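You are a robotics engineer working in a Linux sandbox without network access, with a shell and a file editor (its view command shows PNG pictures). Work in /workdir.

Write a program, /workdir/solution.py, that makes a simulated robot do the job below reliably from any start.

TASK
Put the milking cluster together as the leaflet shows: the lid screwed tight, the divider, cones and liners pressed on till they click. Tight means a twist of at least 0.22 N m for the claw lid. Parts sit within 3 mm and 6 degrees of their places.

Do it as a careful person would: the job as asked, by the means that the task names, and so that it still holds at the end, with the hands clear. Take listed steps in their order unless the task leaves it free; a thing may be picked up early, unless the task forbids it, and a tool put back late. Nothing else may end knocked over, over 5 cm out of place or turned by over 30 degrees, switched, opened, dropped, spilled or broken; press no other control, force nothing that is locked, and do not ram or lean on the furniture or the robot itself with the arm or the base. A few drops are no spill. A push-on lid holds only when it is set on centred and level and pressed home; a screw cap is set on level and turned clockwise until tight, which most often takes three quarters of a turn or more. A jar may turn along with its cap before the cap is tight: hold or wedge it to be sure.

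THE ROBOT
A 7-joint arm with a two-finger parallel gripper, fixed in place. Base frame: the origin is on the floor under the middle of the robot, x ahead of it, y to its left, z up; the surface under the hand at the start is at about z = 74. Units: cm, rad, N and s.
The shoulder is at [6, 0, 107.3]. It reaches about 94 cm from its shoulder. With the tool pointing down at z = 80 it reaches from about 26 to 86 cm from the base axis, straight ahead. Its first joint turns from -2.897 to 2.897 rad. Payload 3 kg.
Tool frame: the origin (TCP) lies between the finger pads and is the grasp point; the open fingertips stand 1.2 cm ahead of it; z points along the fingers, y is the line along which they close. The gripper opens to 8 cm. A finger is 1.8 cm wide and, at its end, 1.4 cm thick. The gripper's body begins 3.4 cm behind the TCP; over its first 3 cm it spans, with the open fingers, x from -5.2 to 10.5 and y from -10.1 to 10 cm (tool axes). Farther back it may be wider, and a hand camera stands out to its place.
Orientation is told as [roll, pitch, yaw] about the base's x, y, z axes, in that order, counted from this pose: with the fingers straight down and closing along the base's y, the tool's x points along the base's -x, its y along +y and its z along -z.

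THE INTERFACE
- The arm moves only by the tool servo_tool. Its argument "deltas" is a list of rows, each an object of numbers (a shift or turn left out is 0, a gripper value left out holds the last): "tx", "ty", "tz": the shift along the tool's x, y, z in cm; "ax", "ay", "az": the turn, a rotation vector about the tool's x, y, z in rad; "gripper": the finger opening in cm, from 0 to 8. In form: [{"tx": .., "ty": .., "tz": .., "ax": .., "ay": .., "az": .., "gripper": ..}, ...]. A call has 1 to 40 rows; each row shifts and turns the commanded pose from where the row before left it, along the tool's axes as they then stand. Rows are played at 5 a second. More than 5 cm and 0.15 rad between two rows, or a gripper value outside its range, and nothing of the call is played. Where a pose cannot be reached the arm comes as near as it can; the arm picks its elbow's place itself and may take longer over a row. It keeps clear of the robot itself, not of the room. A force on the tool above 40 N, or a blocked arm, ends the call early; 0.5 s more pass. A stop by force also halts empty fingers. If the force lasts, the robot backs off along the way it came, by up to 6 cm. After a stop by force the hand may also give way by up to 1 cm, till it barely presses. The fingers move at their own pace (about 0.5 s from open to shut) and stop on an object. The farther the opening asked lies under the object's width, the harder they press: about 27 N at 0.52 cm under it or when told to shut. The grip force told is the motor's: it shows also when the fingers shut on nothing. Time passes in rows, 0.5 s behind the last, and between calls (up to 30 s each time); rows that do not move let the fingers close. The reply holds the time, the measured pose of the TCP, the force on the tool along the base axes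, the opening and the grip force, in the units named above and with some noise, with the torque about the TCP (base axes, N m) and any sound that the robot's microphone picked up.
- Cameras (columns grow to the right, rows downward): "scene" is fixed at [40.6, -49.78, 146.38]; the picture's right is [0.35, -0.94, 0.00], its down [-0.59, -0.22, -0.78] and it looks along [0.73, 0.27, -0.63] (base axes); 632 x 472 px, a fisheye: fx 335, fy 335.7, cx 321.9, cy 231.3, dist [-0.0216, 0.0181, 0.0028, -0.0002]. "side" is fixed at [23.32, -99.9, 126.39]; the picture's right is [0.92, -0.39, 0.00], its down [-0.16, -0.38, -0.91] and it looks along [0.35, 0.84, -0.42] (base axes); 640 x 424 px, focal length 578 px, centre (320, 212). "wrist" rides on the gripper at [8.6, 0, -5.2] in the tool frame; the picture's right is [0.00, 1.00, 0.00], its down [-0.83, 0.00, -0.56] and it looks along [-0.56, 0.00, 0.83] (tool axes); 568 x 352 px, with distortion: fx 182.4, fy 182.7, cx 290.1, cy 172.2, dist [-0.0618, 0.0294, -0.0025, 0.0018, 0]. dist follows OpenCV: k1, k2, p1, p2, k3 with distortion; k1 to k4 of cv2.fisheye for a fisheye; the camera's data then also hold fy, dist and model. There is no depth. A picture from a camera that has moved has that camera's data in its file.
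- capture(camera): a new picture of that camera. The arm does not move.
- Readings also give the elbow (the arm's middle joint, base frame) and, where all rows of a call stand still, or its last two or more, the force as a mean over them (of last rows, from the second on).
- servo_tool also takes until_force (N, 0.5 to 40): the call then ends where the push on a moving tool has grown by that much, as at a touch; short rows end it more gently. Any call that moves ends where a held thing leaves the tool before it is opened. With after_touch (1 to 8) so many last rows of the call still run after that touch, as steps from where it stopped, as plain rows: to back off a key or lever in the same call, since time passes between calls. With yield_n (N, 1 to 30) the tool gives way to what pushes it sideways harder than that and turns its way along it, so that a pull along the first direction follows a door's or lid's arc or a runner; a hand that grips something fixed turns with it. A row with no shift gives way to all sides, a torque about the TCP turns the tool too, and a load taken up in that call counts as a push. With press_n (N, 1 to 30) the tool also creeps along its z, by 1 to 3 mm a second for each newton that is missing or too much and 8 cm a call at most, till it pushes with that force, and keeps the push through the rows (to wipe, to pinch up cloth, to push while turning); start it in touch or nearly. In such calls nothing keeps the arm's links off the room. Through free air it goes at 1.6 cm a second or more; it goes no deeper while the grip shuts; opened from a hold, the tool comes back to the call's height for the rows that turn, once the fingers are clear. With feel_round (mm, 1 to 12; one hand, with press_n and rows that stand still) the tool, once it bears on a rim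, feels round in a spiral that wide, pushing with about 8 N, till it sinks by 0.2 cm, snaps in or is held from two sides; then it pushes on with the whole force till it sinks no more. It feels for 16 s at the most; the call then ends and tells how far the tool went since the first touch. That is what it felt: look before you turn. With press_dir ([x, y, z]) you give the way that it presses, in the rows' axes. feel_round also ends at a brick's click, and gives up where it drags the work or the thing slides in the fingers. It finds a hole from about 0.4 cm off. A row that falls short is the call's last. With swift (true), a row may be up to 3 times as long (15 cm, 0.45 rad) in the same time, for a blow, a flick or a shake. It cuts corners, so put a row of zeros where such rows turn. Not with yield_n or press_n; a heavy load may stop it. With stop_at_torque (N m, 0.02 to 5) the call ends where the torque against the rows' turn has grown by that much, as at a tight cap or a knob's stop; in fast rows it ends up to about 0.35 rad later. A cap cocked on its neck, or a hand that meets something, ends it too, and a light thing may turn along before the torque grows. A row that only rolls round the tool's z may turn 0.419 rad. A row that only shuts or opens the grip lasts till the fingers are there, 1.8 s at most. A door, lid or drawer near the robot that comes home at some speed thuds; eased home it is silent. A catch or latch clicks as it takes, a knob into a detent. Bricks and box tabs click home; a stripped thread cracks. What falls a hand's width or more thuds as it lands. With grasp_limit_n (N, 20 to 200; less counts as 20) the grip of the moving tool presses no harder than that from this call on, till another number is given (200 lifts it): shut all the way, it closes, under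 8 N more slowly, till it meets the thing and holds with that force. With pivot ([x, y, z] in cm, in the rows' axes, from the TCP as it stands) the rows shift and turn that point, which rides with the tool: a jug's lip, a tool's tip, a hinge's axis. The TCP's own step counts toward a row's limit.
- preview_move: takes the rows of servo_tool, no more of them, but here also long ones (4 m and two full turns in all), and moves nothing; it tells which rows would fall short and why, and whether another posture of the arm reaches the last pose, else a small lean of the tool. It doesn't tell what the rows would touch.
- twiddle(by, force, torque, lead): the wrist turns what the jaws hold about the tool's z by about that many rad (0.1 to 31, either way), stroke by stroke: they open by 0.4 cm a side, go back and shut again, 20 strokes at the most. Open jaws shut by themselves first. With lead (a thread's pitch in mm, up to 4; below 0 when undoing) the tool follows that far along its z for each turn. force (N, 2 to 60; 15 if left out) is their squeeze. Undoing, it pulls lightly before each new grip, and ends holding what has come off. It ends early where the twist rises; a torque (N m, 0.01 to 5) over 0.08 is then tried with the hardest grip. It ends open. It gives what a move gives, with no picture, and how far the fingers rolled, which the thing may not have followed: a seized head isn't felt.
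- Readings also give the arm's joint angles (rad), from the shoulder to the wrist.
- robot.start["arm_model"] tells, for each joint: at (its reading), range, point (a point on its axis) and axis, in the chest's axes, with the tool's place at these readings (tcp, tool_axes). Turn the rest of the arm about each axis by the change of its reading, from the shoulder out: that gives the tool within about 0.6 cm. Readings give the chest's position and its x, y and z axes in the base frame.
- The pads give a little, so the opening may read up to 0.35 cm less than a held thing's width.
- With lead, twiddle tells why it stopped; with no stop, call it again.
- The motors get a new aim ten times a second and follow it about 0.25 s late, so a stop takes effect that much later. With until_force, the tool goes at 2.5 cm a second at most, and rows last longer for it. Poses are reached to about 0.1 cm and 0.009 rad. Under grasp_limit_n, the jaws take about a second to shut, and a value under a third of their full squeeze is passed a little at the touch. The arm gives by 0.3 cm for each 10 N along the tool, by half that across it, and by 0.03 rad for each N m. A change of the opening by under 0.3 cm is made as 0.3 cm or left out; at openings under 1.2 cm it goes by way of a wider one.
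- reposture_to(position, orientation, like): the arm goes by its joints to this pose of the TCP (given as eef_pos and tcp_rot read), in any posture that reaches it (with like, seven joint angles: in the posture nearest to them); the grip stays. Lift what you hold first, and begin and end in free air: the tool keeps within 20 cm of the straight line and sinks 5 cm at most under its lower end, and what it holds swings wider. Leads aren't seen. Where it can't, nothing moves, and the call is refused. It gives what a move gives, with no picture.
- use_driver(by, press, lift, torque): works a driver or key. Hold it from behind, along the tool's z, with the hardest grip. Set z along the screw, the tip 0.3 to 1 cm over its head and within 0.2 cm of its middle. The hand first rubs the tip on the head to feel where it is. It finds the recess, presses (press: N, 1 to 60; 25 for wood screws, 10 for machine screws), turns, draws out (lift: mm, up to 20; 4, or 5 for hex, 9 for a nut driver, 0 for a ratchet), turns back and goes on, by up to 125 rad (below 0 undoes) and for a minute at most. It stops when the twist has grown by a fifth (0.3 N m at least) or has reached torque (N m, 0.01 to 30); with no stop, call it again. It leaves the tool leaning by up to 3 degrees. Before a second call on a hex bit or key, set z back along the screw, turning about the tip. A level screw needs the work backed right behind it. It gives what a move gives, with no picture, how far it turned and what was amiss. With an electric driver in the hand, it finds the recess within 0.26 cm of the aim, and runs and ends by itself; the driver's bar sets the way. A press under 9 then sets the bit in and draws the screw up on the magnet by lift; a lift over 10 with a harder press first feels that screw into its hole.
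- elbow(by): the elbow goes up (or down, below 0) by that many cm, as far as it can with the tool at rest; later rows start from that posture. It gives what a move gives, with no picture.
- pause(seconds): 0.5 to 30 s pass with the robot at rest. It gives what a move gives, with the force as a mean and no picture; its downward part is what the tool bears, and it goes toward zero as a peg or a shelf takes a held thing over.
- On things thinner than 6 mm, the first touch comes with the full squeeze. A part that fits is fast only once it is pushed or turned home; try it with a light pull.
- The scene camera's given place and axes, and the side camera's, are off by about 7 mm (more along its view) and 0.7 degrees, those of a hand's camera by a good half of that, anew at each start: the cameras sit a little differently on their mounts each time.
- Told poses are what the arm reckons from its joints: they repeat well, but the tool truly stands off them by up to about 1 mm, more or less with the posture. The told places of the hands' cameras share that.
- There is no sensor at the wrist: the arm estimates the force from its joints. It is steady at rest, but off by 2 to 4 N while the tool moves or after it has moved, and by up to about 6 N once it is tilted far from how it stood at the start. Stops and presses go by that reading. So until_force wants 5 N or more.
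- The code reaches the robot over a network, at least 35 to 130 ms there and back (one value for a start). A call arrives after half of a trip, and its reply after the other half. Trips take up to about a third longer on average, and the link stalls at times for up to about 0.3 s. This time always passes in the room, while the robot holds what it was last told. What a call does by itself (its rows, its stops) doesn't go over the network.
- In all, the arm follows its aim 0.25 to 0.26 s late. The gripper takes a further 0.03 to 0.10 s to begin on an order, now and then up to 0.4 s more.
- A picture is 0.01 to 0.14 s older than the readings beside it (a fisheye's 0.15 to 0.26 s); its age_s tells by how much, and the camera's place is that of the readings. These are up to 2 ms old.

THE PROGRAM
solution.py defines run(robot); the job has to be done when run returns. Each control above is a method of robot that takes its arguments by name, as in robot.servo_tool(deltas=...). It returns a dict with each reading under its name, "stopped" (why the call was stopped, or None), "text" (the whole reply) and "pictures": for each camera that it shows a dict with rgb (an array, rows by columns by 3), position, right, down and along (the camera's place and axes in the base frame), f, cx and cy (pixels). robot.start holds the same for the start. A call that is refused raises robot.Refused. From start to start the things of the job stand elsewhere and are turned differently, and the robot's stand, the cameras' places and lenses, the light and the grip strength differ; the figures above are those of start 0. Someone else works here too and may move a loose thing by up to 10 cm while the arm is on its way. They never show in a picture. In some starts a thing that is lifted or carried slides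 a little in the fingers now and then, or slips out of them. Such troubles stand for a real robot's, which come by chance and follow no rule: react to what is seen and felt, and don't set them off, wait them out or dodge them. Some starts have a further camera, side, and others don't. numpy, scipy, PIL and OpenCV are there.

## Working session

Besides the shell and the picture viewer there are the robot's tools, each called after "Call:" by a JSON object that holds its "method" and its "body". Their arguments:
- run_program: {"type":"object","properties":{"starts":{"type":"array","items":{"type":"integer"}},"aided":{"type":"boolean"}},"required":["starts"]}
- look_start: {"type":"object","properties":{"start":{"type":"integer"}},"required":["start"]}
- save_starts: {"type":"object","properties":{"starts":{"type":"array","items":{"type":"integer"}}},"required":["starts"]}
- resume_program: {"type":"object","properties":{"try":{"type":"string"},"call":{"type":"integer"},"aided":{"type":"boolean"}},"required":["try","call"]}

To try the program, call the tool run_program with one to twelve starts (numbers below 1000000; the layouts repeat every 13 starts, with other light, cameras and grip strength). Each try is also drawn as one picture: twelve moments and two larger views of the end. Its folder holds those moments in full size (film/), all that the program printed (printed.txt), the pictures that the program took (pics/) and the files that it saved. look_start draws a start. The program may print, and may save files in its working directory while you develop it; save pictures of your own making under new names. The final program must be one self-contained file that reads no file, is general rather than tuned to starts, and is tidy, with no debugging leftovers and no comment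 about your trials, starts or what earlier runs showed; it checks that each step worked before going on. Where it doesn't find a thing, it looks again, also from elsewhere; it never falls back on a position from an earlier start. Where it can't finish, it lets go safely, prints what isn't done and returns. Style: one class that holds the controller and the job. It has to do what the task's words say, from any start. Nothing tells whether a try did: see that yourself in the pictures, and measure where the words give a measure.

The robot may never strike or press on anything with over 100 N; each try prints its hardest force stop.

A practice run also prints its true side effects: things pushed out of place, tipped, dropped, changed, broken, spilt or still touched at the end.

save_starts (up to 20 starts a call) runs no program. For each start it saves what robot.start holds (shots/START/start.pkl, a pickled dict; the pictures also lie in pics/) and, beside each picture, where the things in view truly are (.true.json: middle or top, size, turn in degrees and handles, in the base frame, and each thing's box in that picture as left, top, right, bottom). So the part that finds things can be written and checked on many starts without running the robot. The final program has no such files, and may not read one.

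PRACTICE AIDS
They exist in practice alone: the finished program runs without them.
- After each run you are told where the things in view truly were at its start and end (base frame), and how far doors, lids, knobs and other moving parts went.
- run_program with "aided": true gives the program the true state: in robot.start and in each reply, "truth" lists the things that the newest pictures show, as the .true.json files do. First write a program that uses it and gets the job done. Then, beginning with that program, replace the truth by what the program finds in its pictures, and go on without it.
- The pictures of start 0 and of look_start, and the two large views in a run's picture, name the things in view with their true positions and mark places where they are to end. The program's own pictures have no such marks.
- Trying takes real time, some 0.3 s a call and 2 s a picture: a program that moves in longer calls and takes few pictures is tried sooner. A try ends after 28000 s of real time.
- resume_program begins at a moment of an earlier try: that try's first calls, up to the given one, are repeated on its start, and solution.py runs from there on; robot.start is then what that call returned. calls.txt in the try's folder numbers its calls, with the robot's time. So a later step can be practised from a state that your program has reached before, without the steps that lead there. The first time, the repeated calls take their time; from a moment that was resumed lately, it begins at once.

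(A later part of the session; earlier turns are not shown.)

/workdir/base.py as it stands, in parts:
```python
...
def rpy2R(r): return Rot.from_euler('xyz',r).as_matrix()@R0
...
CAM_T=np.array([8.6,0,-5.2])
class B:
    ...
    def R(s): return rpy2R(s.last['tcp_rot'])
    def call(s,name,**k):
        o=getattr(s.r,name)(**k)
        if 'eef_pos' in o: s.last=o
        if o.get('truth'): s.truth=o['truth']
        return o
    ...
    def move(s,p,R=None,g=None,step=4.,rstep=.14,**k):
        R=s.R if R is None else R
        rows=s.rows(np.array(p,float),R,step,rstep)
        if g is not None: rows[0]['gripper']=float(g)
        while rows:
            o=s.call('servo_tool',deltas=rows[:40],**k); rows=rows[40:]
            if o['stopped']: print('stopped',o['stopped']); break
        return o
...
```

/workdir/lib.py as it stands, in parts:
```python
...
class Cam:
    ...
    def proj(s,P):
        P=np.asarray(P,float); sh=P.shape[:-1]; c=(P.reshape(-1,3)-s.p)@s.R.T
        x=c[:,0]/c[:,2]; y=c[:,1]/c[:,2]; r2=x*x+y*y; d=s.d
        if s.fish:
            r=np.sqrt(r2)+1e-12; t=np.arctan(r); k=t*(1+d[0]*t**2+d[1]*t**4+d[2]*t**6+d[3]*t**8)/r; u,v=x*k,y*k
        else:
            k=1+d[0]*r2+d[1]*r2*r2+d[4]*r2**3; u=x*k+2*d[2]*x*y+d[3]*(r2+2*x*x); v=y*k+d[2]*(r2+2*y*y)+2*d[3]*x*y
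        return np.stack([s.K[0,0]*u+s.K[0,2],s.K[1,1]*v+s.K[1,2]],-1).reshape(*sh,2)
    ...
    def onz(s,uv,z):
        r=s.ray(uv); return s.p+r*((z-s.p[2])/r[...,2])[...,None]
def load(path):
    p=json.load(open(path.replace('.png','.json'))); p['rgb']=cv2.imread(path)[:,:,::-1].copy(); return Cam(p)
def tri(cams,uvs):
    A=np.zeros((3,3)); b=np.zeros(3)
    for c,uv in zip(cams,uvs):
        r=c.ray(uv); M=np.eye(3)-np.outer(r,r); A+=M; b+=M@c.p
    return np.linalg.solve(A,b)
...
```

View /workdir/v/a.png

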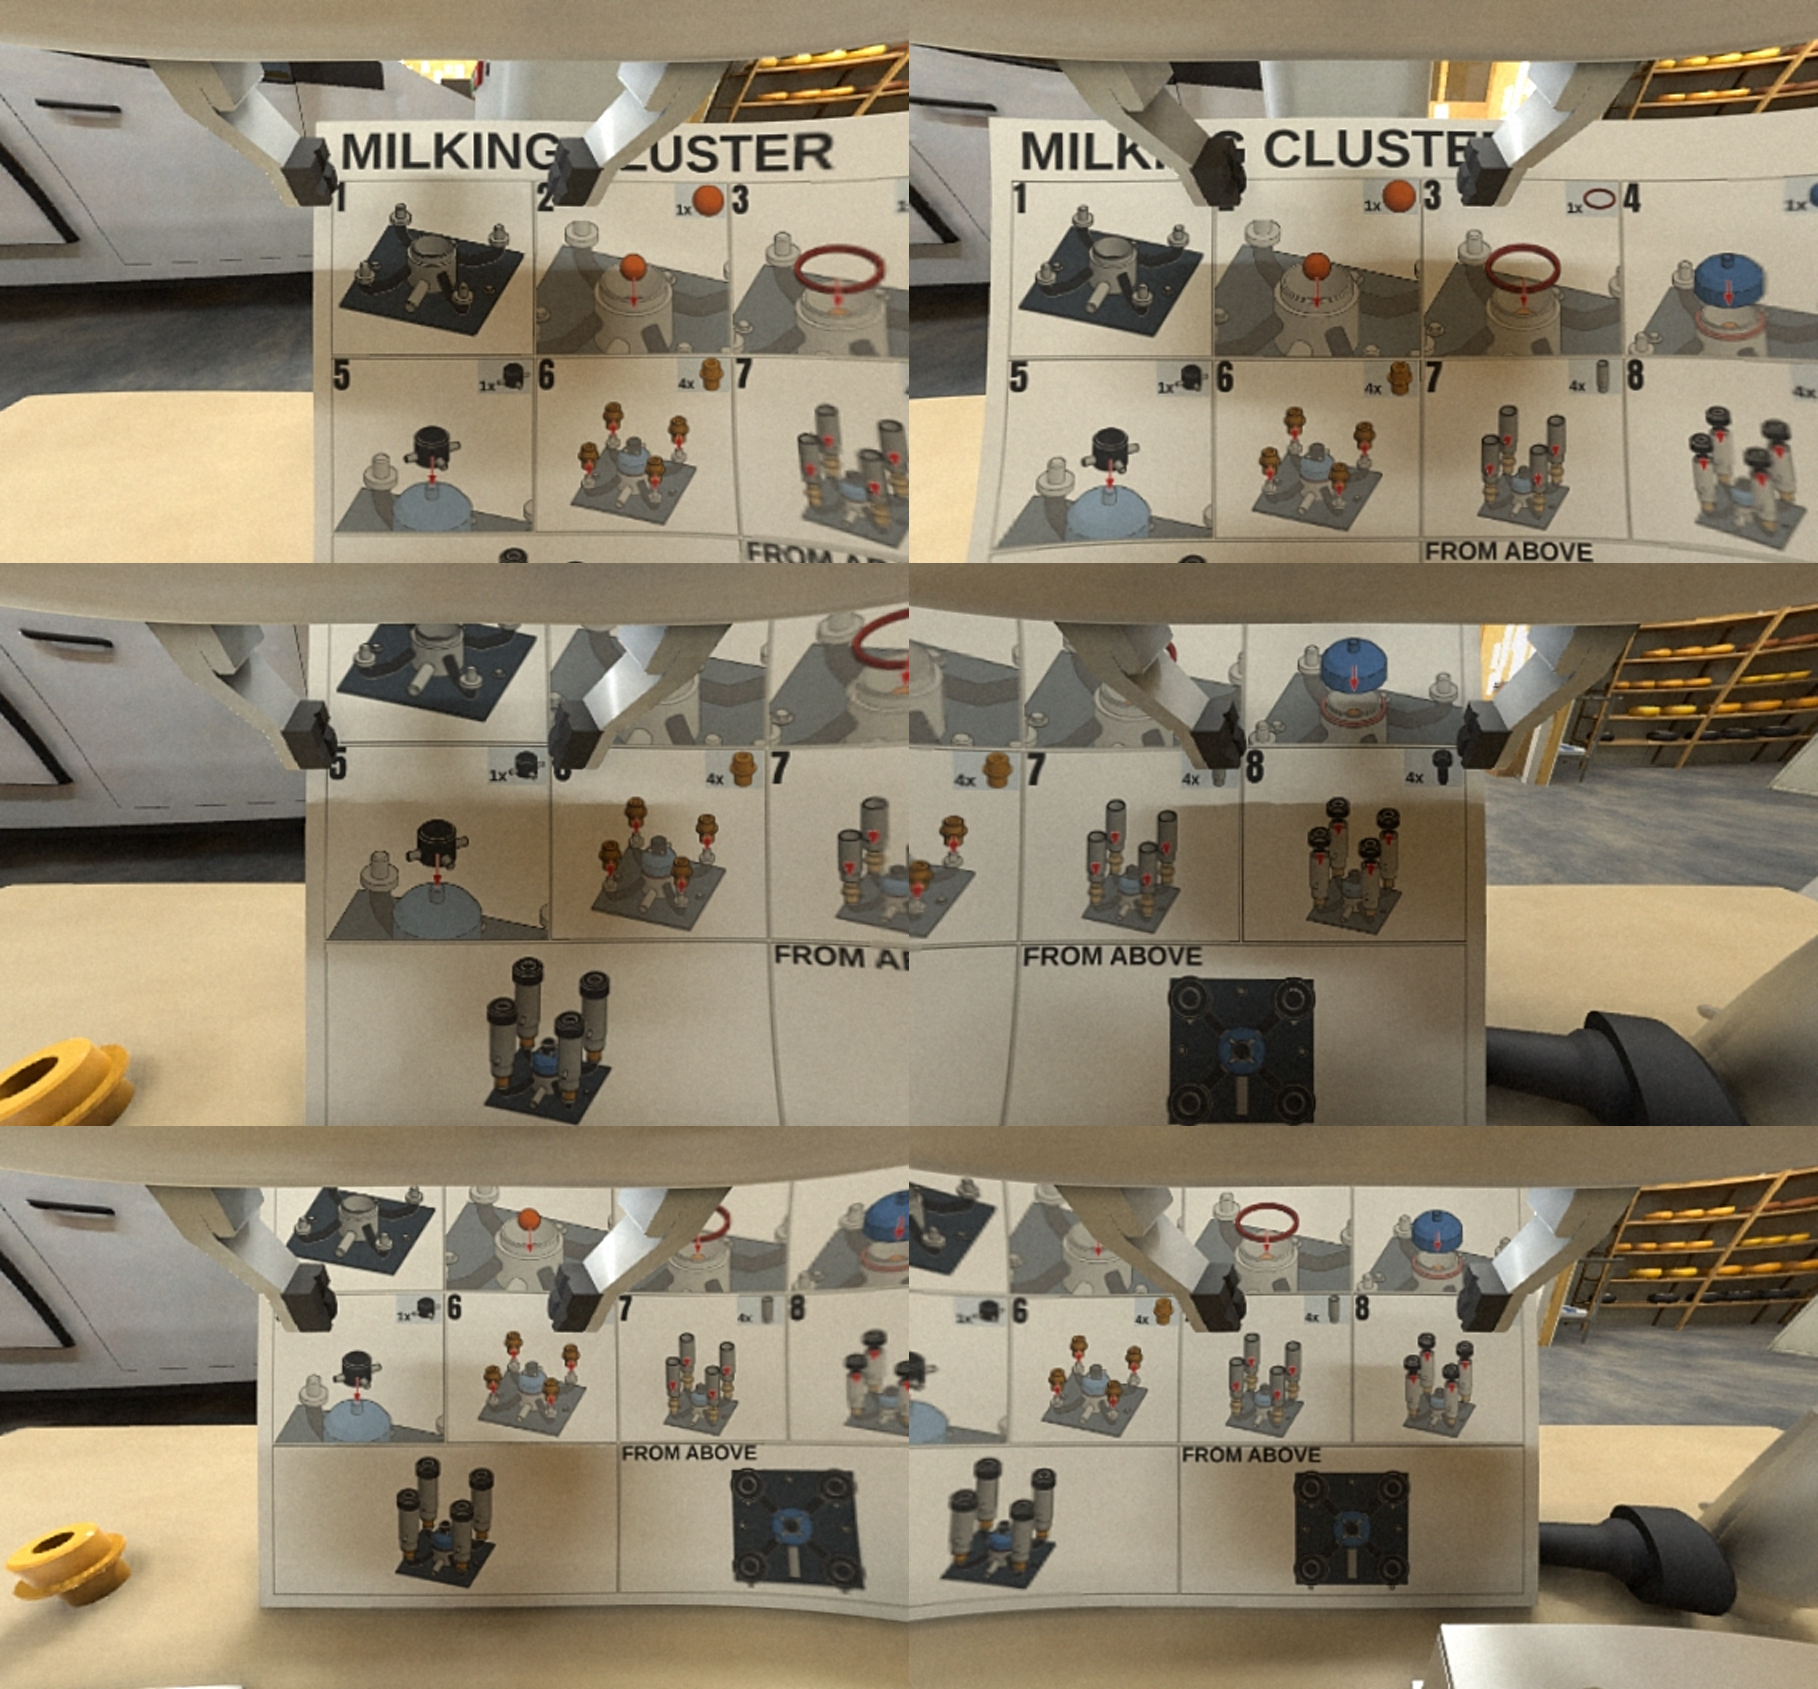

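```bash
cd /workdir; python3 -c "
import cv2,glob,numpy as np
def g(n,x0,y0,w,h,k):
    im=cv2.imread(f'runs/002_start0/pics/{n}_wrist.png')[::-1,::-1][y0:y0+h,x0:x0+w]
    im=(np.clip(im/im.max(),0,1)**.6*255).astype(np.uint8)
    return cv2.resize(im,(600,600),interpolation=cv2.INTER_CUBIC)
cv2.imwrite('v/a.png',np.hstack([g('015',158,252,100,100,6),g('021',285,242,110,110,6),g('021',222,140,100,100,6)]))
"
```

```text
(no output)
```

View /workdir/v/a.png

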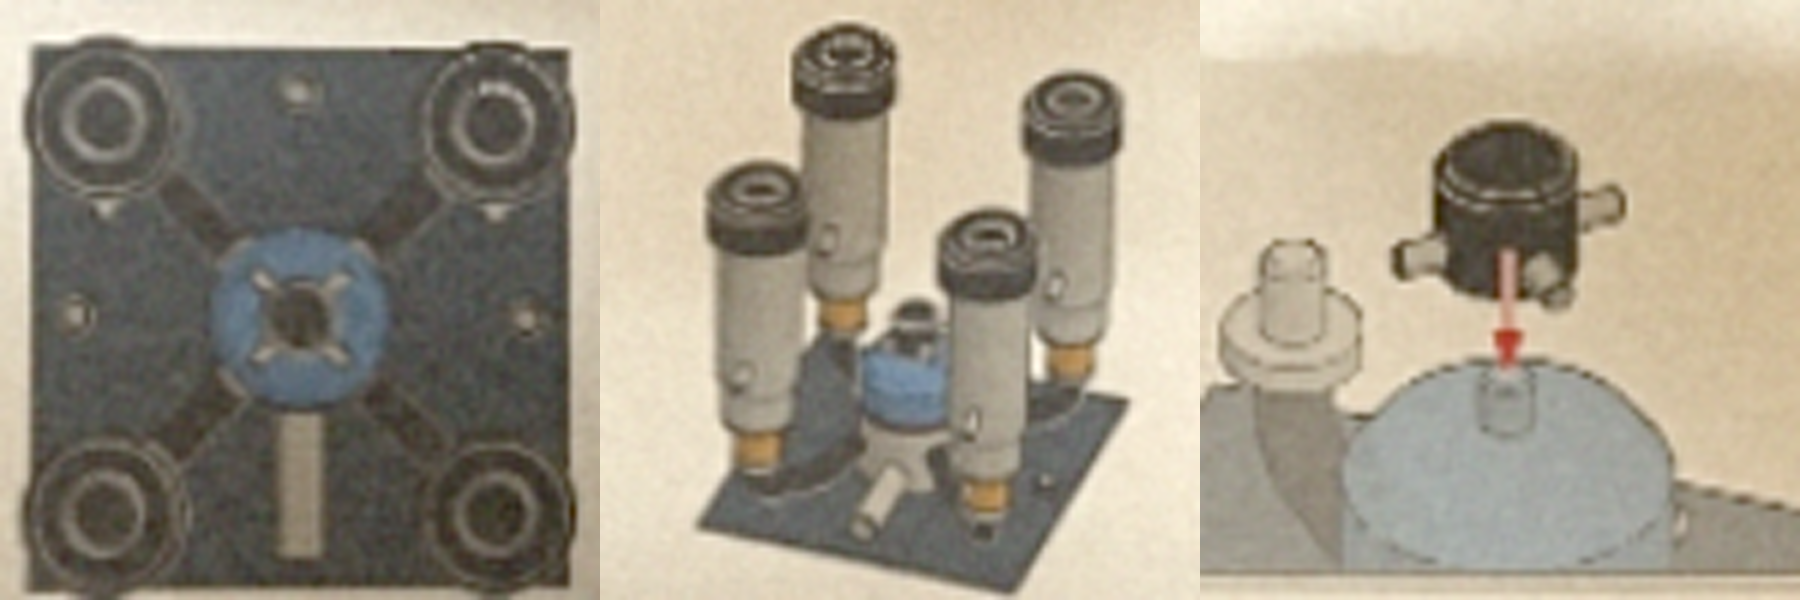

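```bash
cd /workdir
cat >> base.py <<'EOF'
def lookR(az,tilt):
    # camera looks along azimuth az (0=+x), tilt from straight down (rad)
    return Rot.from_euler('z',az).as_matrix()@rpy2R([0,-(tilt-0.5964),0])
def look(b,c,az,tilt,d,via=True,cams=('wrist',)):
    az=np.radians(az); tilt=np.radians(tilt); R=lookR(az,tilt)
    al=np.array([np.sin(tilt)*np.cos(az),np.sin(tilt)*np.sin(az),-np.cos(tilt)])
    p=np.array(c)-al*d-R@CAM_T
    if via:
        q=b.p; q[2]=max(q[2],98); b.move(q); b.move([p[0],p[1],max(98,p[2])],R)
    b.move(p,R); o=b.move(p,R)
    print('look',c,np.round(p,1),o['eef_pos'],o['joint angles'],o['time_s'])
    for k in cams: b.call('capture',camera=k)
EOF
cat base.py > solution.py; cat >> solution.py <<'EOF'
def run(robot):
    b=B(robot)
    if abs(b.p[0]-31.6)<1:
        look(b,[59.2,8.3,76],0,70,14); look(b,[59.2,8.3,76],0,34,14,False);
        look(b,[63.7,33.6,76],0,72,13); look(b,[63.7,33.6,76],0,34,13,False); look(b,[63.7,33.6,76],0,0,15,False)
        look(b,[77.7,34.6,76],0,34,14); look(b,[77.7,34.6,76],60,34,14,False); look(b,[77.7,34.6,76],0,0,16,False)
        look(b,[51.8,-23.9,76],0,10,18); look(b,[51.8,-23.9,76],15,45,17,False); look(b,[51.8,-23.9,76],60,34,17)
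        look(b,[60.6,-56.7,81],-20,70,16); look(b,[60.6,-56.7,85],-20,10,14); look(b,[60.6,-56.7,84],-70,40,15)
    elif abs(b.p[0]-42.16)<.3:
        c=[66.7,0.7,80]
        for az,t,d in((0,34,16),(0,0,17),(90,34,18),(-90,34,18),(45,20,15),(20,60,17),(-140,30,18),(140,30,18)): look(b,c,az,t,d,cams=('wrist','side') if az in (90,0,45) else ('wrist',))
    else:
        c=[57.8,35,75]
        for az,t,d in((0,34,13),(0,0,15),(0,68,13),(60,34,13)): look(b,c,az,t,d)
    b.move([50,0,104],rpy2R([0,0,0]))
EOF
python3 -c "
from lib import *
b=load('shots/3/pics/000_side.png'); print(b.onz([947-640,1187-960],79.8))"
```

```text
[64.24399376  7.25693593 79.8       ]
```

```bash
cd /workdir; python3 -c "
from lib import *
a=load('shots/3/pics/000_scene.png');b=load('shots/3/pics/000_side.png'); print(tri([a,b],[np.array([355,253])/1.0127,np.array([307,227])]))"; sed -i 's/c=\[66.7,0.7,80\]/c=[65.5,6,79.5]/' solution.py
```

```text
[67.21158221 -0.12874616 76.87222176]
```

Call:
{"method": "run_program", "body": {"starts": [0,3,11]}}

```text
start 0: the program ran to its end; ended at 61 s after 59 calls; force stops 0; side effects: none; picture: runs/003_start0/film.png
truly, at the start (base frame, cm): valve ball middle [47.2, 1.0, 75.0], turned -31.0 degrees; claw seal middle [77.7, 34.6, 75.8], turned -91.0 degrees; teat cup shell middle [64.7, -39.8, 79.9], turned 9.0 degrees; teat cup shell middle [64.4, -27.6, 79.9], turned 6.0 degrees; teat cup shell middle [60.6, -56.7, 79.9], turned 172.0 degrees; teat cup shell middle [88.1, -41.3, 79.9], turned 78.0 degrees; claw lid middle [59.2, 8.3, 76.0], turned 28.0 degrees; air divider middle [65.9, -20.2, 75.1], turned 21.0 degrees; amber sight cone middle [59.8, 20.1, 76.1], turned -70.0 degrees; teat cup liner middle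 [88.4, -33.3, 76.2], turned 29.0 degrees; amber sight cone middle [78.3, 7.8, 76.1], turned -77.0 degrees; teat cup liner middle [60.4, -5.6, 79.3], turned 79.0 degrees; amber sight cone middle [87.5, 24.0, 76.1], turned -6.0 degrees; teat cup liner middle [51.8, -23.9, 76.1], turned 109.0 degrees; amber sight cone middle [63.7, 33.6, 76.1], turned -38.0 degrees; teat cup liner middle [51.4, -40.3, 76.1], turned -81.0 degrees
truly, at the end (base frame, cm): valve ball middle [47.2, 1.0, 75.0], turned -31.0 degrees; claw seal middle [77.7, 34.6, 75.8], turned -91.0 degrees; teat cup shell middle [64.7, -39.8, 79.9], turned 9.0 degrees; teat cup shell middle [64.4, -27.6, 79.9], turned 6.0 degrees; teat cup shell middle [60.6, -56.7, 79.9], turned 172.0 degrees; teat cup shell middle [88.1, -41.3, 79.9], turned 78.0 degrees; claw lid middle [59.2, 8.3, 76.0], turned 28.0 degrees; air divider middle [65.9, -20.2, 75.1], turned 21.0 degrees; amber sight cone middle [59.8, 20.1, 76.1], turned -70.0 degrees; teat cup liner middle [88.4, -33.3, 76.2], turned 29.0 degrees; amber sight cone middle [78.3, 7.8, 76.1], turned -77.0 degrees; teat cup liner middle [60.4, -5.6, 79.3], turned 79.0 degrees; amber sight cone middle [87.5, 24.0, 76.1], turned -6.0 degrees; teat cup liner middle [51.8, -23.9, 76.1], turned 109.0 degrees; amber sight cone middle [63.7, 33.6, 76.1], turned -38.0 degrees; teat cup liner middle [51.4, -40.3, 76.1], turned -81.0 degrees
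look [59.2, 8.3, 76] [56.1  8.3 81.6] [56.05, 8.31, 81.6] [-2.403, -0.555, 2.58, 2.618, -0.173, -0.571, 0.508] 6.6
look [59.2, 8.3, 76] [60.   8.3 82.4] [57.58, 8.24, 81.96] [-2.759, -0.4, 2.854, 2.498, -0.45, -0.127, 0.595] 8.7
look [63.7, 33.6, 76] [61.3 33.6 81.2] [61.29, 33.53, 81.14] [-1.883, -0.824, 2.361, 2.093, -0.632, -0.14, 1.456] 14.8
look [63.7, 33.6, 76] [65.  33.6 81.6] [65.07, 33.53, 81.58] [-2.351, -0.766, 2.829, 1.663, 0.314, 0.764, 0.332] 17.3
look [63.7, 33.6, 76] [67.9 33.6 81.9] [67.48, 33.55, 81.84] [-2.625, -1.424, 2.747, 0.386, 0.592, 1.864, 0.372] 20.1
look [77.7, 34.6, 76] [78.5 34.6 82.4] [78.46, 34.57, 82.31] [-2.438, -1.382, 2.367, 0.627, 0.798, 1.306, 0.265] 25.3
look [77.7, 34.6, 76] [78.1 35.3 82.4] [78.09, 35.26, 82.41] [-2.456, -1.391, 2.407, 0.581, 0.745, 1.323, -0.75] 28.7
look [77.7, 34.6, 76] [81.9 34.6 82.9] [78.09, 35.18, 82.44] [-2.524, -1.443, 2.452, 0.433, 0.696, 1.379, -0.675] 30.6
look [51.8, -23.9, 76] [ 54.4 -23.9  85.5] [54.36, -23.81, 85.48] [-2.545, -0.969, 1.991, 1.901, 0.686, 1.292, -0.883] 38.4
look [51.8, -23.9, 76] [ 49.3 -24.6  84.5] [49.31, -24.64, 84.55] [-2.513, -0.572, 2.051, 2.386, 1.187, 0.66, -1.648] 41.0
look [51.8, -23.9, 76] [ 51.3 -24.7  84.9] [51.39, -24.7, 84.93] [-2.594, -0.562, 2.14, 2.292, 0.792, 0.681, -2.087] 46.3
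look [60.6, -56.7, 81] [ 55.9 -55.   87.3] [55.03, -48.53, 97.82] [-2.854, -1.293, 1.569, 1.861, 1.812, 1.398, -1.58] 51.9
look [60.6, -56.7, 85] [ 63.7 -57.8  90.5] [55.3, -48.45, 98.0] [-2.859, -1.265, 1.583, 1.843, 1.775, 1.384, -1.576] 55.0
look [60.6, -56.7, 84] [ 60.4 -56.2  91.2] [55.66, -48.54, 97.9] [-2.857, -1.274, 1.583, 1.833, 1.766, 1.367, -1.52] 58.0

start 3: the program ran to its end; ended at 48 s after 45 calls; force stops 0; side effects: none; picture: runs/003_start3/film.png
truly, at the start (base frame, cm): valve ball middle [53.3, 46.2, 75.0], turned -71.0 degrees; claw seal middle [77.7, 39.3, 75.8], turned -92.0 degrees; teat cup shell middle [75.5, -49.7, 79.9], turned 105.0 degrees; teat cup shell middle [54.3, -11.0, 79.9], turned 165.0 degrees; teat cup shell middle [54.3, -26.1, 79.9], turned 85.0 degrees; teat cup shell middle [62.6, -44.2, 79.9], turned -3.0 degrees; claw lid middle [79.1, 20.1, 76.8], turned 15.0 degrees; air divider middle [81.4, 4.2, 75.1], turned 51.0 degrees; amber sight cone middle [60.5, 25.0, 76.1], turned -52.0 degrees; teat cup liner middle [64.7, 23.7, 76.1], turned 153.0 degrees; amber sight cone middle [54.9, 53.5, 76.1], turned 117.0 degrees; teat cup liner middle [79.4, -8.7, 76.1], turned -153.0 degrees; amber sight cone middle [80.4, 11.4, 76.1], turned 79.0 degrees; teat cup liner middle [70.2, -24.6, 76.3], turned -19.0 degrees; amber sight cone middle [67.3, 34.5, 76.1], turned -91.0 degrees; teat cup liner middle [66.8, -34.9, 76.1], turned -169.0 degrees
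truly, at the end (base frame, cm): valve ball middle [53.3, 46.2, 75.0], turned -71.0 degrees; claw seal middle [77.7, 39.3, 75.8], turned -92.0 degrees; teat cup shell middle [75.5, -49.7, 79.9], turned 105.0 degrees; teat cup shell middle [54.3, -11.0, 79.9], turned 165.0 degrees; teat cup shell middle [54.3, -26.1, 79.9], turned 85.0 degrees; teat cup shell middle [62.6, -44.2, 79.9], turned -3.0 degrees; claw lid middle [79.1, 20.1, 76.8], turned 15.0 degrees; air divider middle [81.4, 4.2, 75.1], turned 51.0 degrees; amber sight cone middle [60.5, 25.0, 76.1], turned -52.0 degrees; teat cup liner middle [64.7, 23.7, 76.1], turned 153.0 degrees; amber sight cone middle [54.9, 53.5, 76.1], turned 117.0 degrees; teat cup liner middle [79.4, -8.7, 76.1], turned -153.0 degrees; amber sight cone middle [80.4, 11.4, 76.1], turned 79.0 degrees; teat cup liner middle [70.2, -24.6, 76.3], turned -19.0 degrees; amber sight cone middle [67.3, 34.5, 76.1], turned -91.0 degrees; teat cup liner middle [66.8, -34.9, 76.1], turned -169.0 degrees
look [65.5, 6, 79.5] [65.1  6.  87.5] [65.12, 6.04, 87.5] [0.524, 0.452, -0.431, 2.046, 0.284, 0.705, -0.089] 6.7
look [65.5, 6, 79.5] [69.7  6.  87.4] [69.71, 5.98, 87.3] [0.311, 0.979, -0.389, 1.091, 0.312, 1.731, -0.063] 11.6
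look [65.5, 6, 79.5] [65.5  4.5 89.2] [65.44, 4.56, 89.14] [0.281, 0.393, -0.209, 2.042, 0.113, 0.719, -1.569] 17.8
look [65.5, 6, 79.5] [65.5  7.5 89.2] [65.39, 7.28, 97.44] [-0.995, 1.679, 1.868, 1.887, -1.587, 1.881, -3.641] 27.5
look [65.5, 6, 79.5] [66.9  7.4 86.4] [65.28, 7.22, 98.0] [-1.009, 1.627, 1.847, 1.887, -1.541, 1.847, -3.641] 30.6
look [65.5, 6, 79.5] [61.1  4.4 87.1] [65.28, 7.22, 98.0] [-1.009, 1.627, 1.847, 1.887, -1.541, 1.847, -3.641] 33.7
look [65.5, 6, 79.5] [66.1  6.5 89.3] [66.16, 6.51, 89.34] [-1.1, 1.428, 1.538, 1.948, -1.457, 1.421, -2.995] 38.0
look [65.5, 6, 79.5] [66.1  5.5 89.3] [66.13, 5.48, 89.33] [-1.079, 1.288, 1.475, 1.951, -1.415, 1.377, -1.593] 43.7

start 11: the program ran to its end; ended at 26 s after 21 calls; force stops 0; side effects: none; picture: runs/003_start11/film.png
truly, at the start (base frame, cm): valve ball middle [84.0, 38.1, 75.0], turned -167.0 degrees; claw seal middle [73.7, 30.0, 75.8], turned -90.0 degrees; teat cup shell middle [56.8, -14.2, 79.9], turned 116.0 degrees; teat cup shell middle [57.6, -37.0, 79.9], turned -53.0 degrees; teat cup shell middle [71.5, -62.9, 79.9], turned 177.0 degrees; teat cup shell middle [63.1, -49.9, 79.9], turned -170.0 degrees; claw lid middle [66.7, 12.2, 76.5], turned 51.0 degrees; air divider middle [57.8, 35.0, 75.1], turned -79.0 degrees; amber sight cone middle [81.4, 1.9, 76.1], turned -152.0 degrees; teat cup liner middle [75.2, -7.1, 76.6], turned 37.0 degrees; amber sight cone middle [70.6, 39.3, 76.1], turned -124.0 degrees; teat cup liner middle [53.0, -48.5, 76.1], turned 98.0 degrees; amber sight cone middle [58.9, 14.2, 76.1], turned -178.0 degrees; teat cup liner middle [76.1, -16.7, 76.3], turned -18.0 degrees; amber sight cone middle [56.9, -3.1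, 76.1], turned 75.0 degrees; teat cup liner middle [70.3, -34.1, 76.3], turned 103.0 degrees
truly, at the end (base frame, cm): valve ball middle [84.0, 38.1, 75.0], turned -167.0 degrees; claw seal middle [73.7, 30.0, 75.8], turned -90.0 degrees; teat cup shell middle [56.8, -14.2, 79.9], turned 116.0 degrees; teat cup shell middle [57.6, -37.0, 79.9], turned -53.0 degrees; teat cup shell middle [71.5, -62.9, 79.9], turned 177.0 degrees; teat cup shell middle [63.1, -49.9, 79.9], turned -170.0 degrees; claw lid middle [66.7, 12.2, 76.5], turned 51.0 degrees; air divider middle [57.8, 35.0, 75.1], turned -79.0 degrees; amber sight cone middle [81.4, 1.9, 76.1], turned -152.0 degrees; teat cup liner middle [75.2, -7.1, 76.6], turned 37.0 degrees; amber sight cone middle [70.6, 39.3, 76.1], turned -124.0 degrees; teat cup liner middle [53.0, -48.5, 76.1], turned 98.0 degrees; amber sight cone middle [58.9, 14.2, 76.1], turned -178.0 degrees; teat cup liner middle [76.1, -16.7, 76.3], turned -18.0 degrees; amber sight cone middle [56.9, -3.1, 76.1], turned 75.0 degrees; teat cup liner middle [70.3, -34.1, 76.3], turned 103.0 degrees
look [57.8, 35, 75] [59.1 35.  80.6] [59.11, 34.94, 80.57] [0.506, 0.648, 0.079, 1.871, -0.08, 0.627, 0.632] 5.2
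look [57.8, 35, 75] [62.  35.  80.9] [62.01, 35.02, 80.81] [0.398, 1.066, 0.138, 1.059, 0.143, 1.555, 0.454] 10.8
look [57.8, 35, 75] [55.8 35.  80.3] [55.76, 34.96, 80.28] [0.88, 0.597, -0.325, 2.068, -1.443, 0.169, 2.049] 17.0
look [57.8, 35, 75] [58.5 36.1 80.6] [58.46, 36.17, 80.54] [0.436, 0.661, 0.175, 1.857, -0.173, 0.644, -0.333] 23.2
```

```bash
cd /workdir; cat > mosaic.py <<'EOF'
import cv2,glob,sys,numpy as np,os
def mosaic(files,out,cols=3,k=1.0,crop=None,gamma=1):
    ims=[]
    for x in files:
        im=cv2.imread(x)
        if crop: im=im[crop[1]:crop[3],crop[0]:crop[2]]
        im=cv2.resize(im,None,fx=k,fy=k,interpolation=cv2.INTER_CUBIC)
        if gamma!=1: im=((im/255.)**gamma*255).astype(np.uint8)
        cv2.putText(im,os.path.basename(x)[:12],(3,14),0,.5,(0,0,255),1); ims.append(im)
    h=max(i.shape[0] for i in ims); w=max(i.shape[1] for i in ims)
    M=np.zeros((h*((len(ims)+cols-1)//cols),w*cols,3),np.uint8)
    for i,im in enumerate(ims): M[i//cols*h:i//cols*h+im.shape[0],i%cols*w:i%cols*w+im.shape[1]]=im
    cv2.imwrite(out,M)
if __name__=='__main__':
    mosaic(sys.argv[3:],'v/a.png',int(sys.argv[1]),float(sys.argv[2]))
EOF
python3 -c "
from mosaic import *
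f=sorted(glob.glob('runs/003_start0/pics/*wrist.png'))[1:12]+sorted(glob.glob('runs/003_start11/pics/*wrist.png'))[1:]
mosaic(f,'v/a.png',5,2,(195,80,385,270),.8)
f=sorted(glob.glob('runs/003_start3/pics/*wrist.png'))[1:]
mosaic([f[0],f[1],f[2],f[6]],'v/b.png',2,1.6,None,.8)
"
```

```text
(no output)
```

View /workdir/v/a.png

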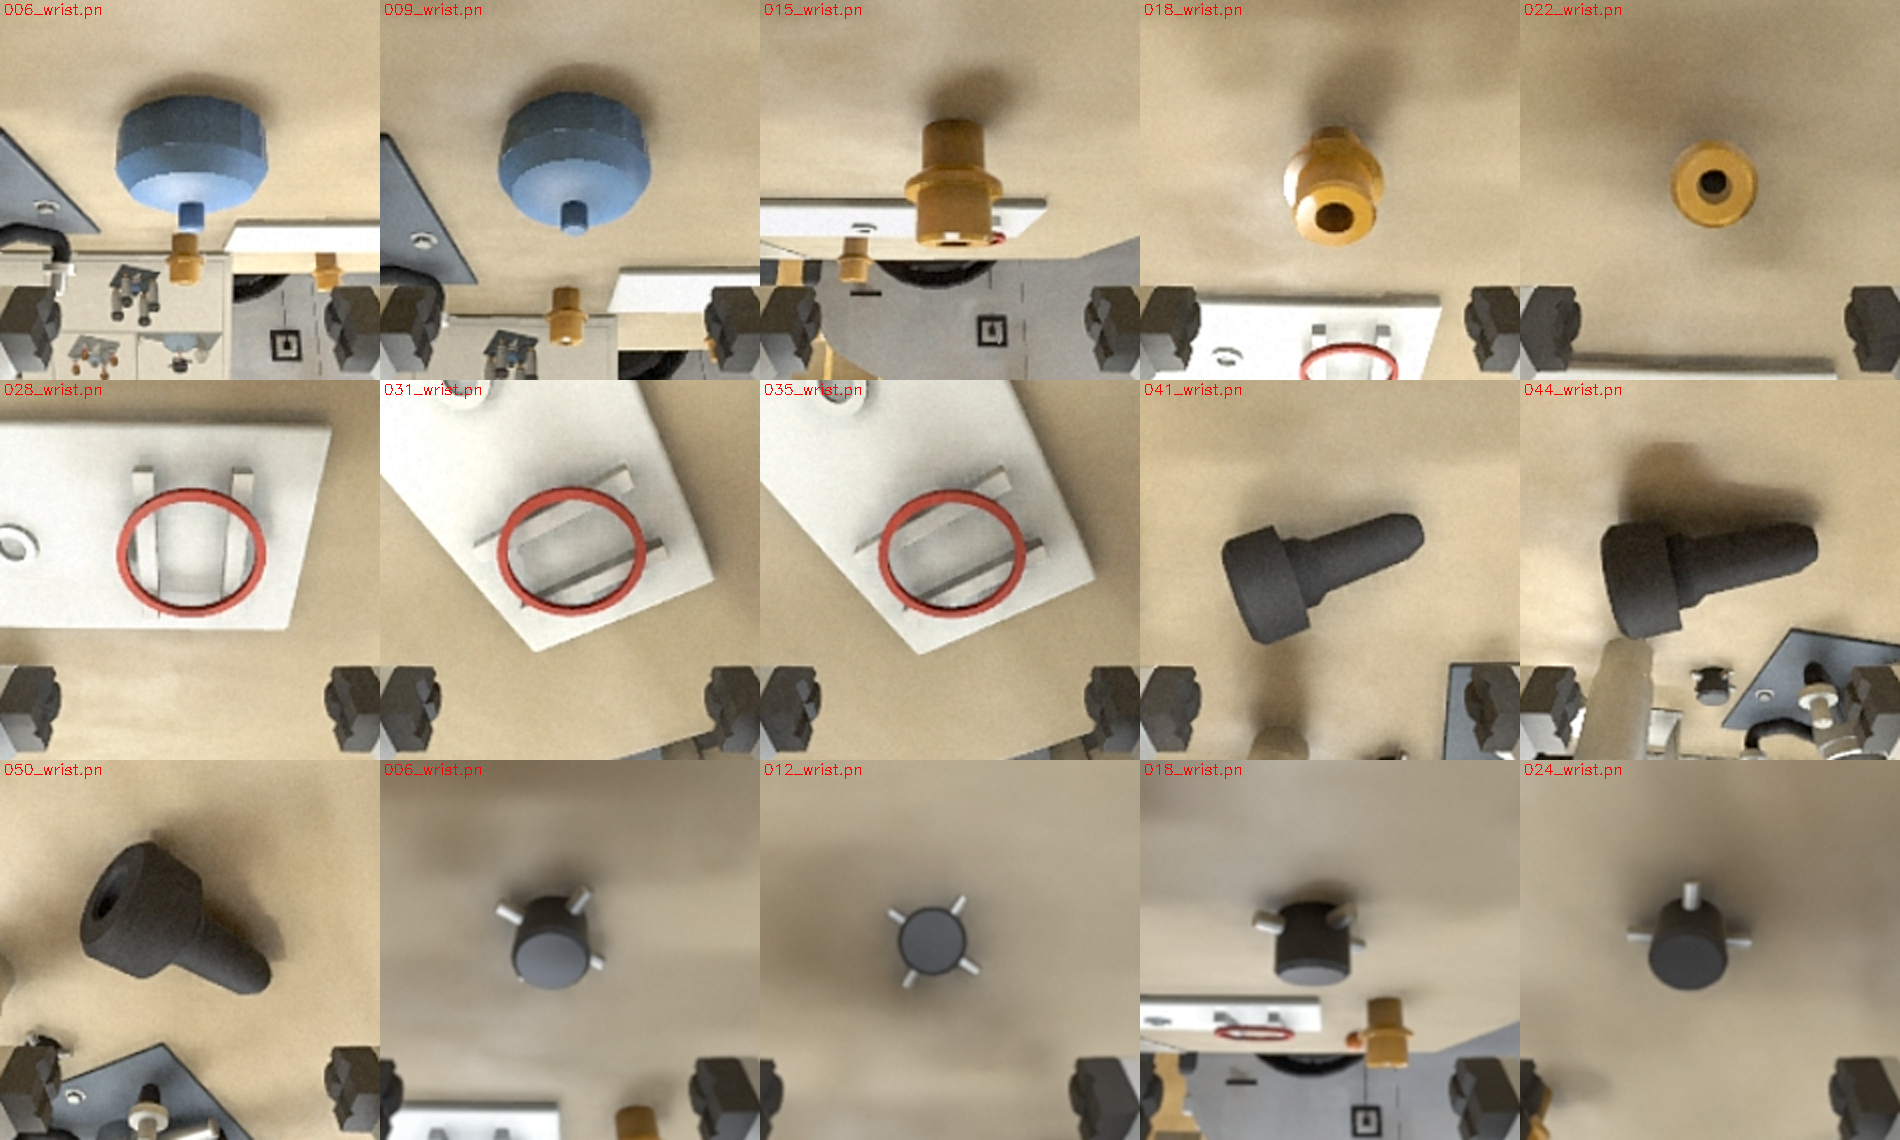

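View /workdir/v/b.png

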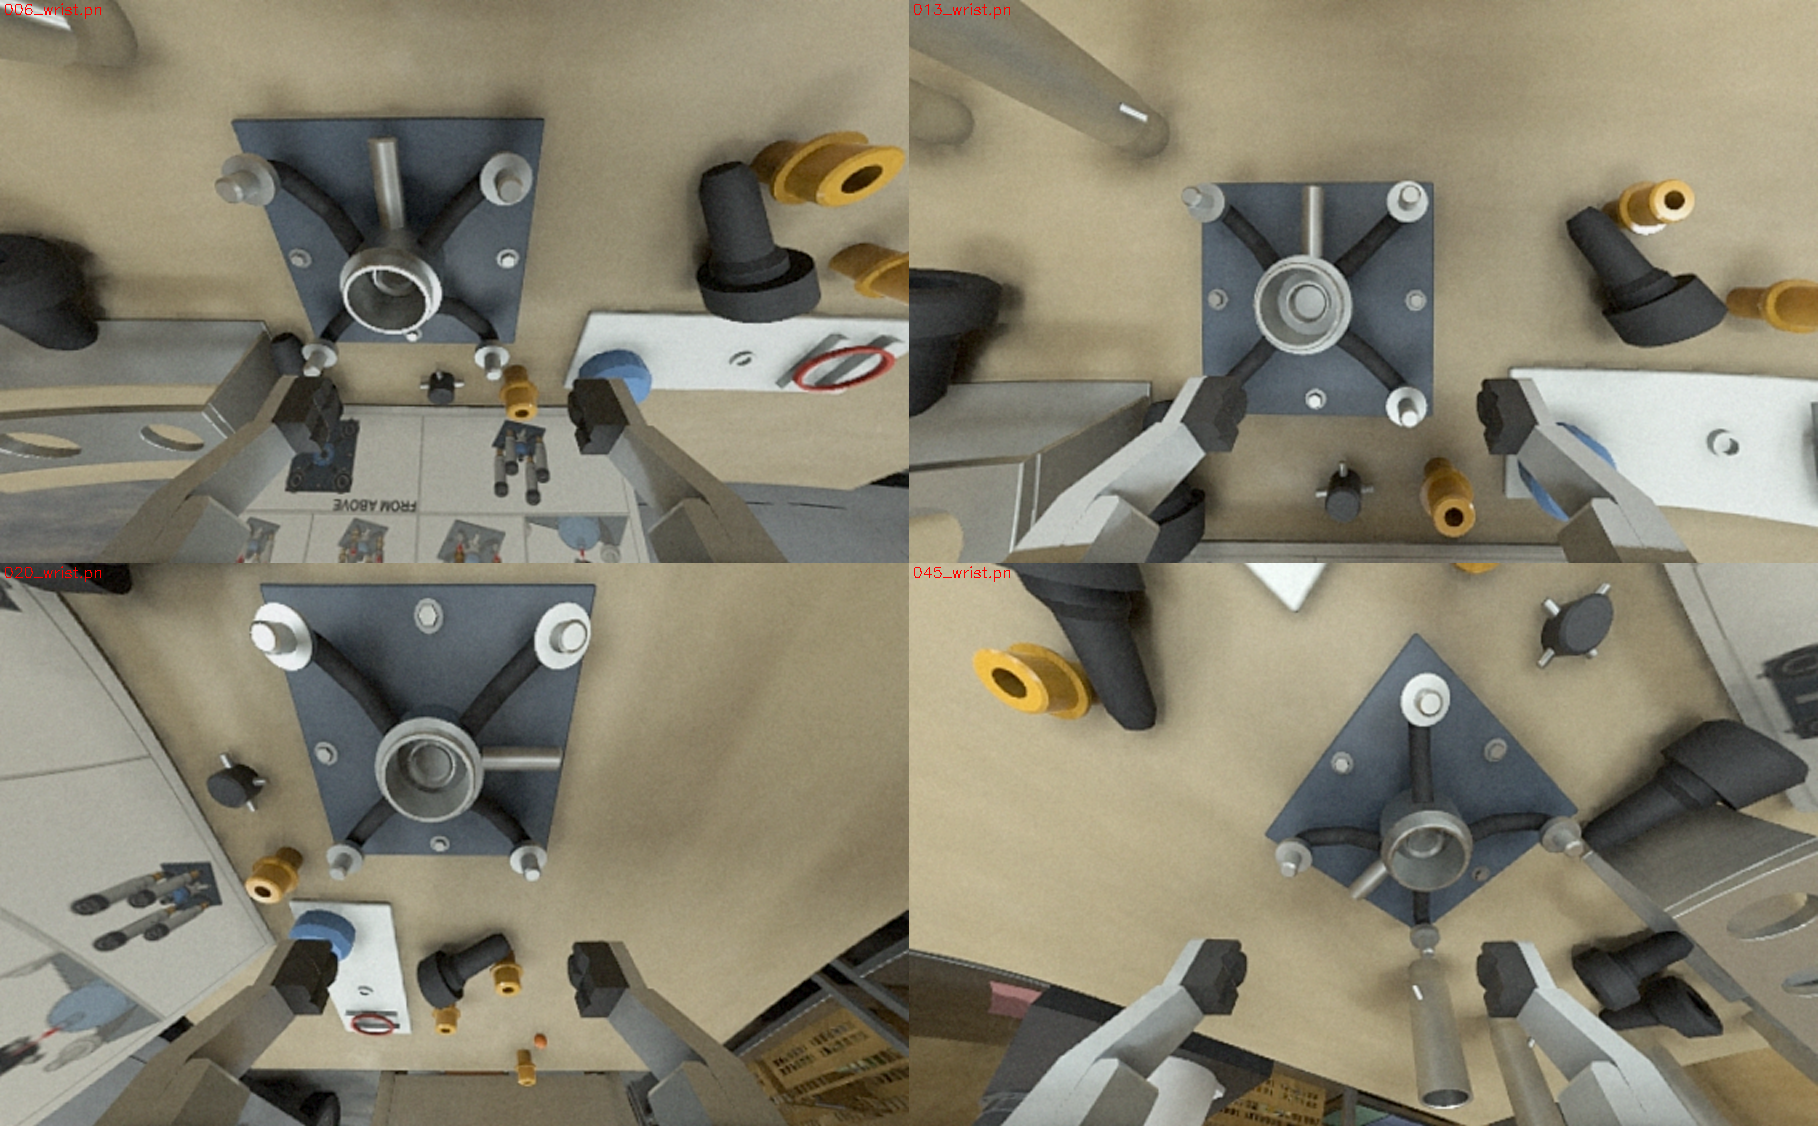

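```bash
cd /workdir
python3 -c "
from lib import *
C=[load(f'runs/003_start3/pics/{n}_wrist.png') for n in ('006','013','020','045')]
off=[(0,0),(909,0),(0,563),(909,563)]
def T(name,*ps):
    cs=[C[i] for i,p in enumerate(ps) if p]; uv=[(np.array(p)-off[i]+.5)/1.6-.5 for i,p in enumerate(ps) if p]
    X=tri(cs,uv); print(name,X.round(2),[np.round(c.proj(X)-u,1).tolist() for c,u in zip(cs,uv)])
T('sp--',(229,188),(1193,197),(570,634),(1426,953))
T('sp-+',(510,187),(1409,194),(533,872),(1288,867))
T('sp++',(493,372),(1410,413),(339,871),(1430,703))
T('sp+-',(313,370),None,(263,636),(1574,845))
T('fl-+',(506,180),(1407,199),(528,861),(1293,858))
T('fl++',(490,357),(1406,406),(344,860),(1425,699))
T('rim',(391,298),(1302,305),(429,774),(1428,850))
T('pl--',(232,121),(1203,183),(595,585),None)
T('pl-+',(544,119),(1433,182),(547,853),(1266,833))
T('pl++',(514,342),(1432,415),(333,854),(1416,634))
T('outlet',(383,140),(1312,187),(561,758),(1356,893))
"

```

```text
sp-- [60.69 -4.48 79.72] [[5.3, 1.8], [2.5, -2.6], [6.5, 0.4], [5.3, 0.0]]
sp-+ [60.72  8.39 79.59] [[4.3, 1.1], [4.2, -0.9], [2.5, -1.1], [6.1, 0.7]]
sp++ [73.55  8.3  79.68] [[2.5, -0.0], [2.4, -0.1], [2.7, -0.9], [7.3, 1.6]]
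sp+- [73.65 -4.5  79.64] [[2.9, 0.5], [6.6, -0.6], [4.5, 1.2]]
fl-+ [60.76  8.35 78.48] [[4.1, 1.5], [3.5, -0.4], [3.3, -0.9], [5.7, 0.4]]
fl++ [73.62  8.28 78.39] [[3.2, 0.8], [3.0, -1.0], [2.8, -1.6], [8.1, 1.9]]
rim [67.26  1.93 79.11] [[2.9, -1.1], [2.8, -0.3], [2.5, 0.1], [5.8, 2.0]]
pl-- [58.53 -6.93 74.8 ] [[2.1, 2.6], [1.2, 0.2], [3.6, -3.2]]
pl-+ [58.35 10.73 74.43] [[3.0, -0.2], [2.3, -0.6], [0.8, -0.4], [4.0, 0.6]]
pl++ [76.08 10.62 74.71] [[1.4, 1.1], [2.2, -0.1], [4.6, -0.8], [7.6, -0.6]]
outlet [59.2   1.93 76.09] [[2.8, 0.1], [3.0, -0.9], [1.4, -0.7], [3.7, 1.1]]
```

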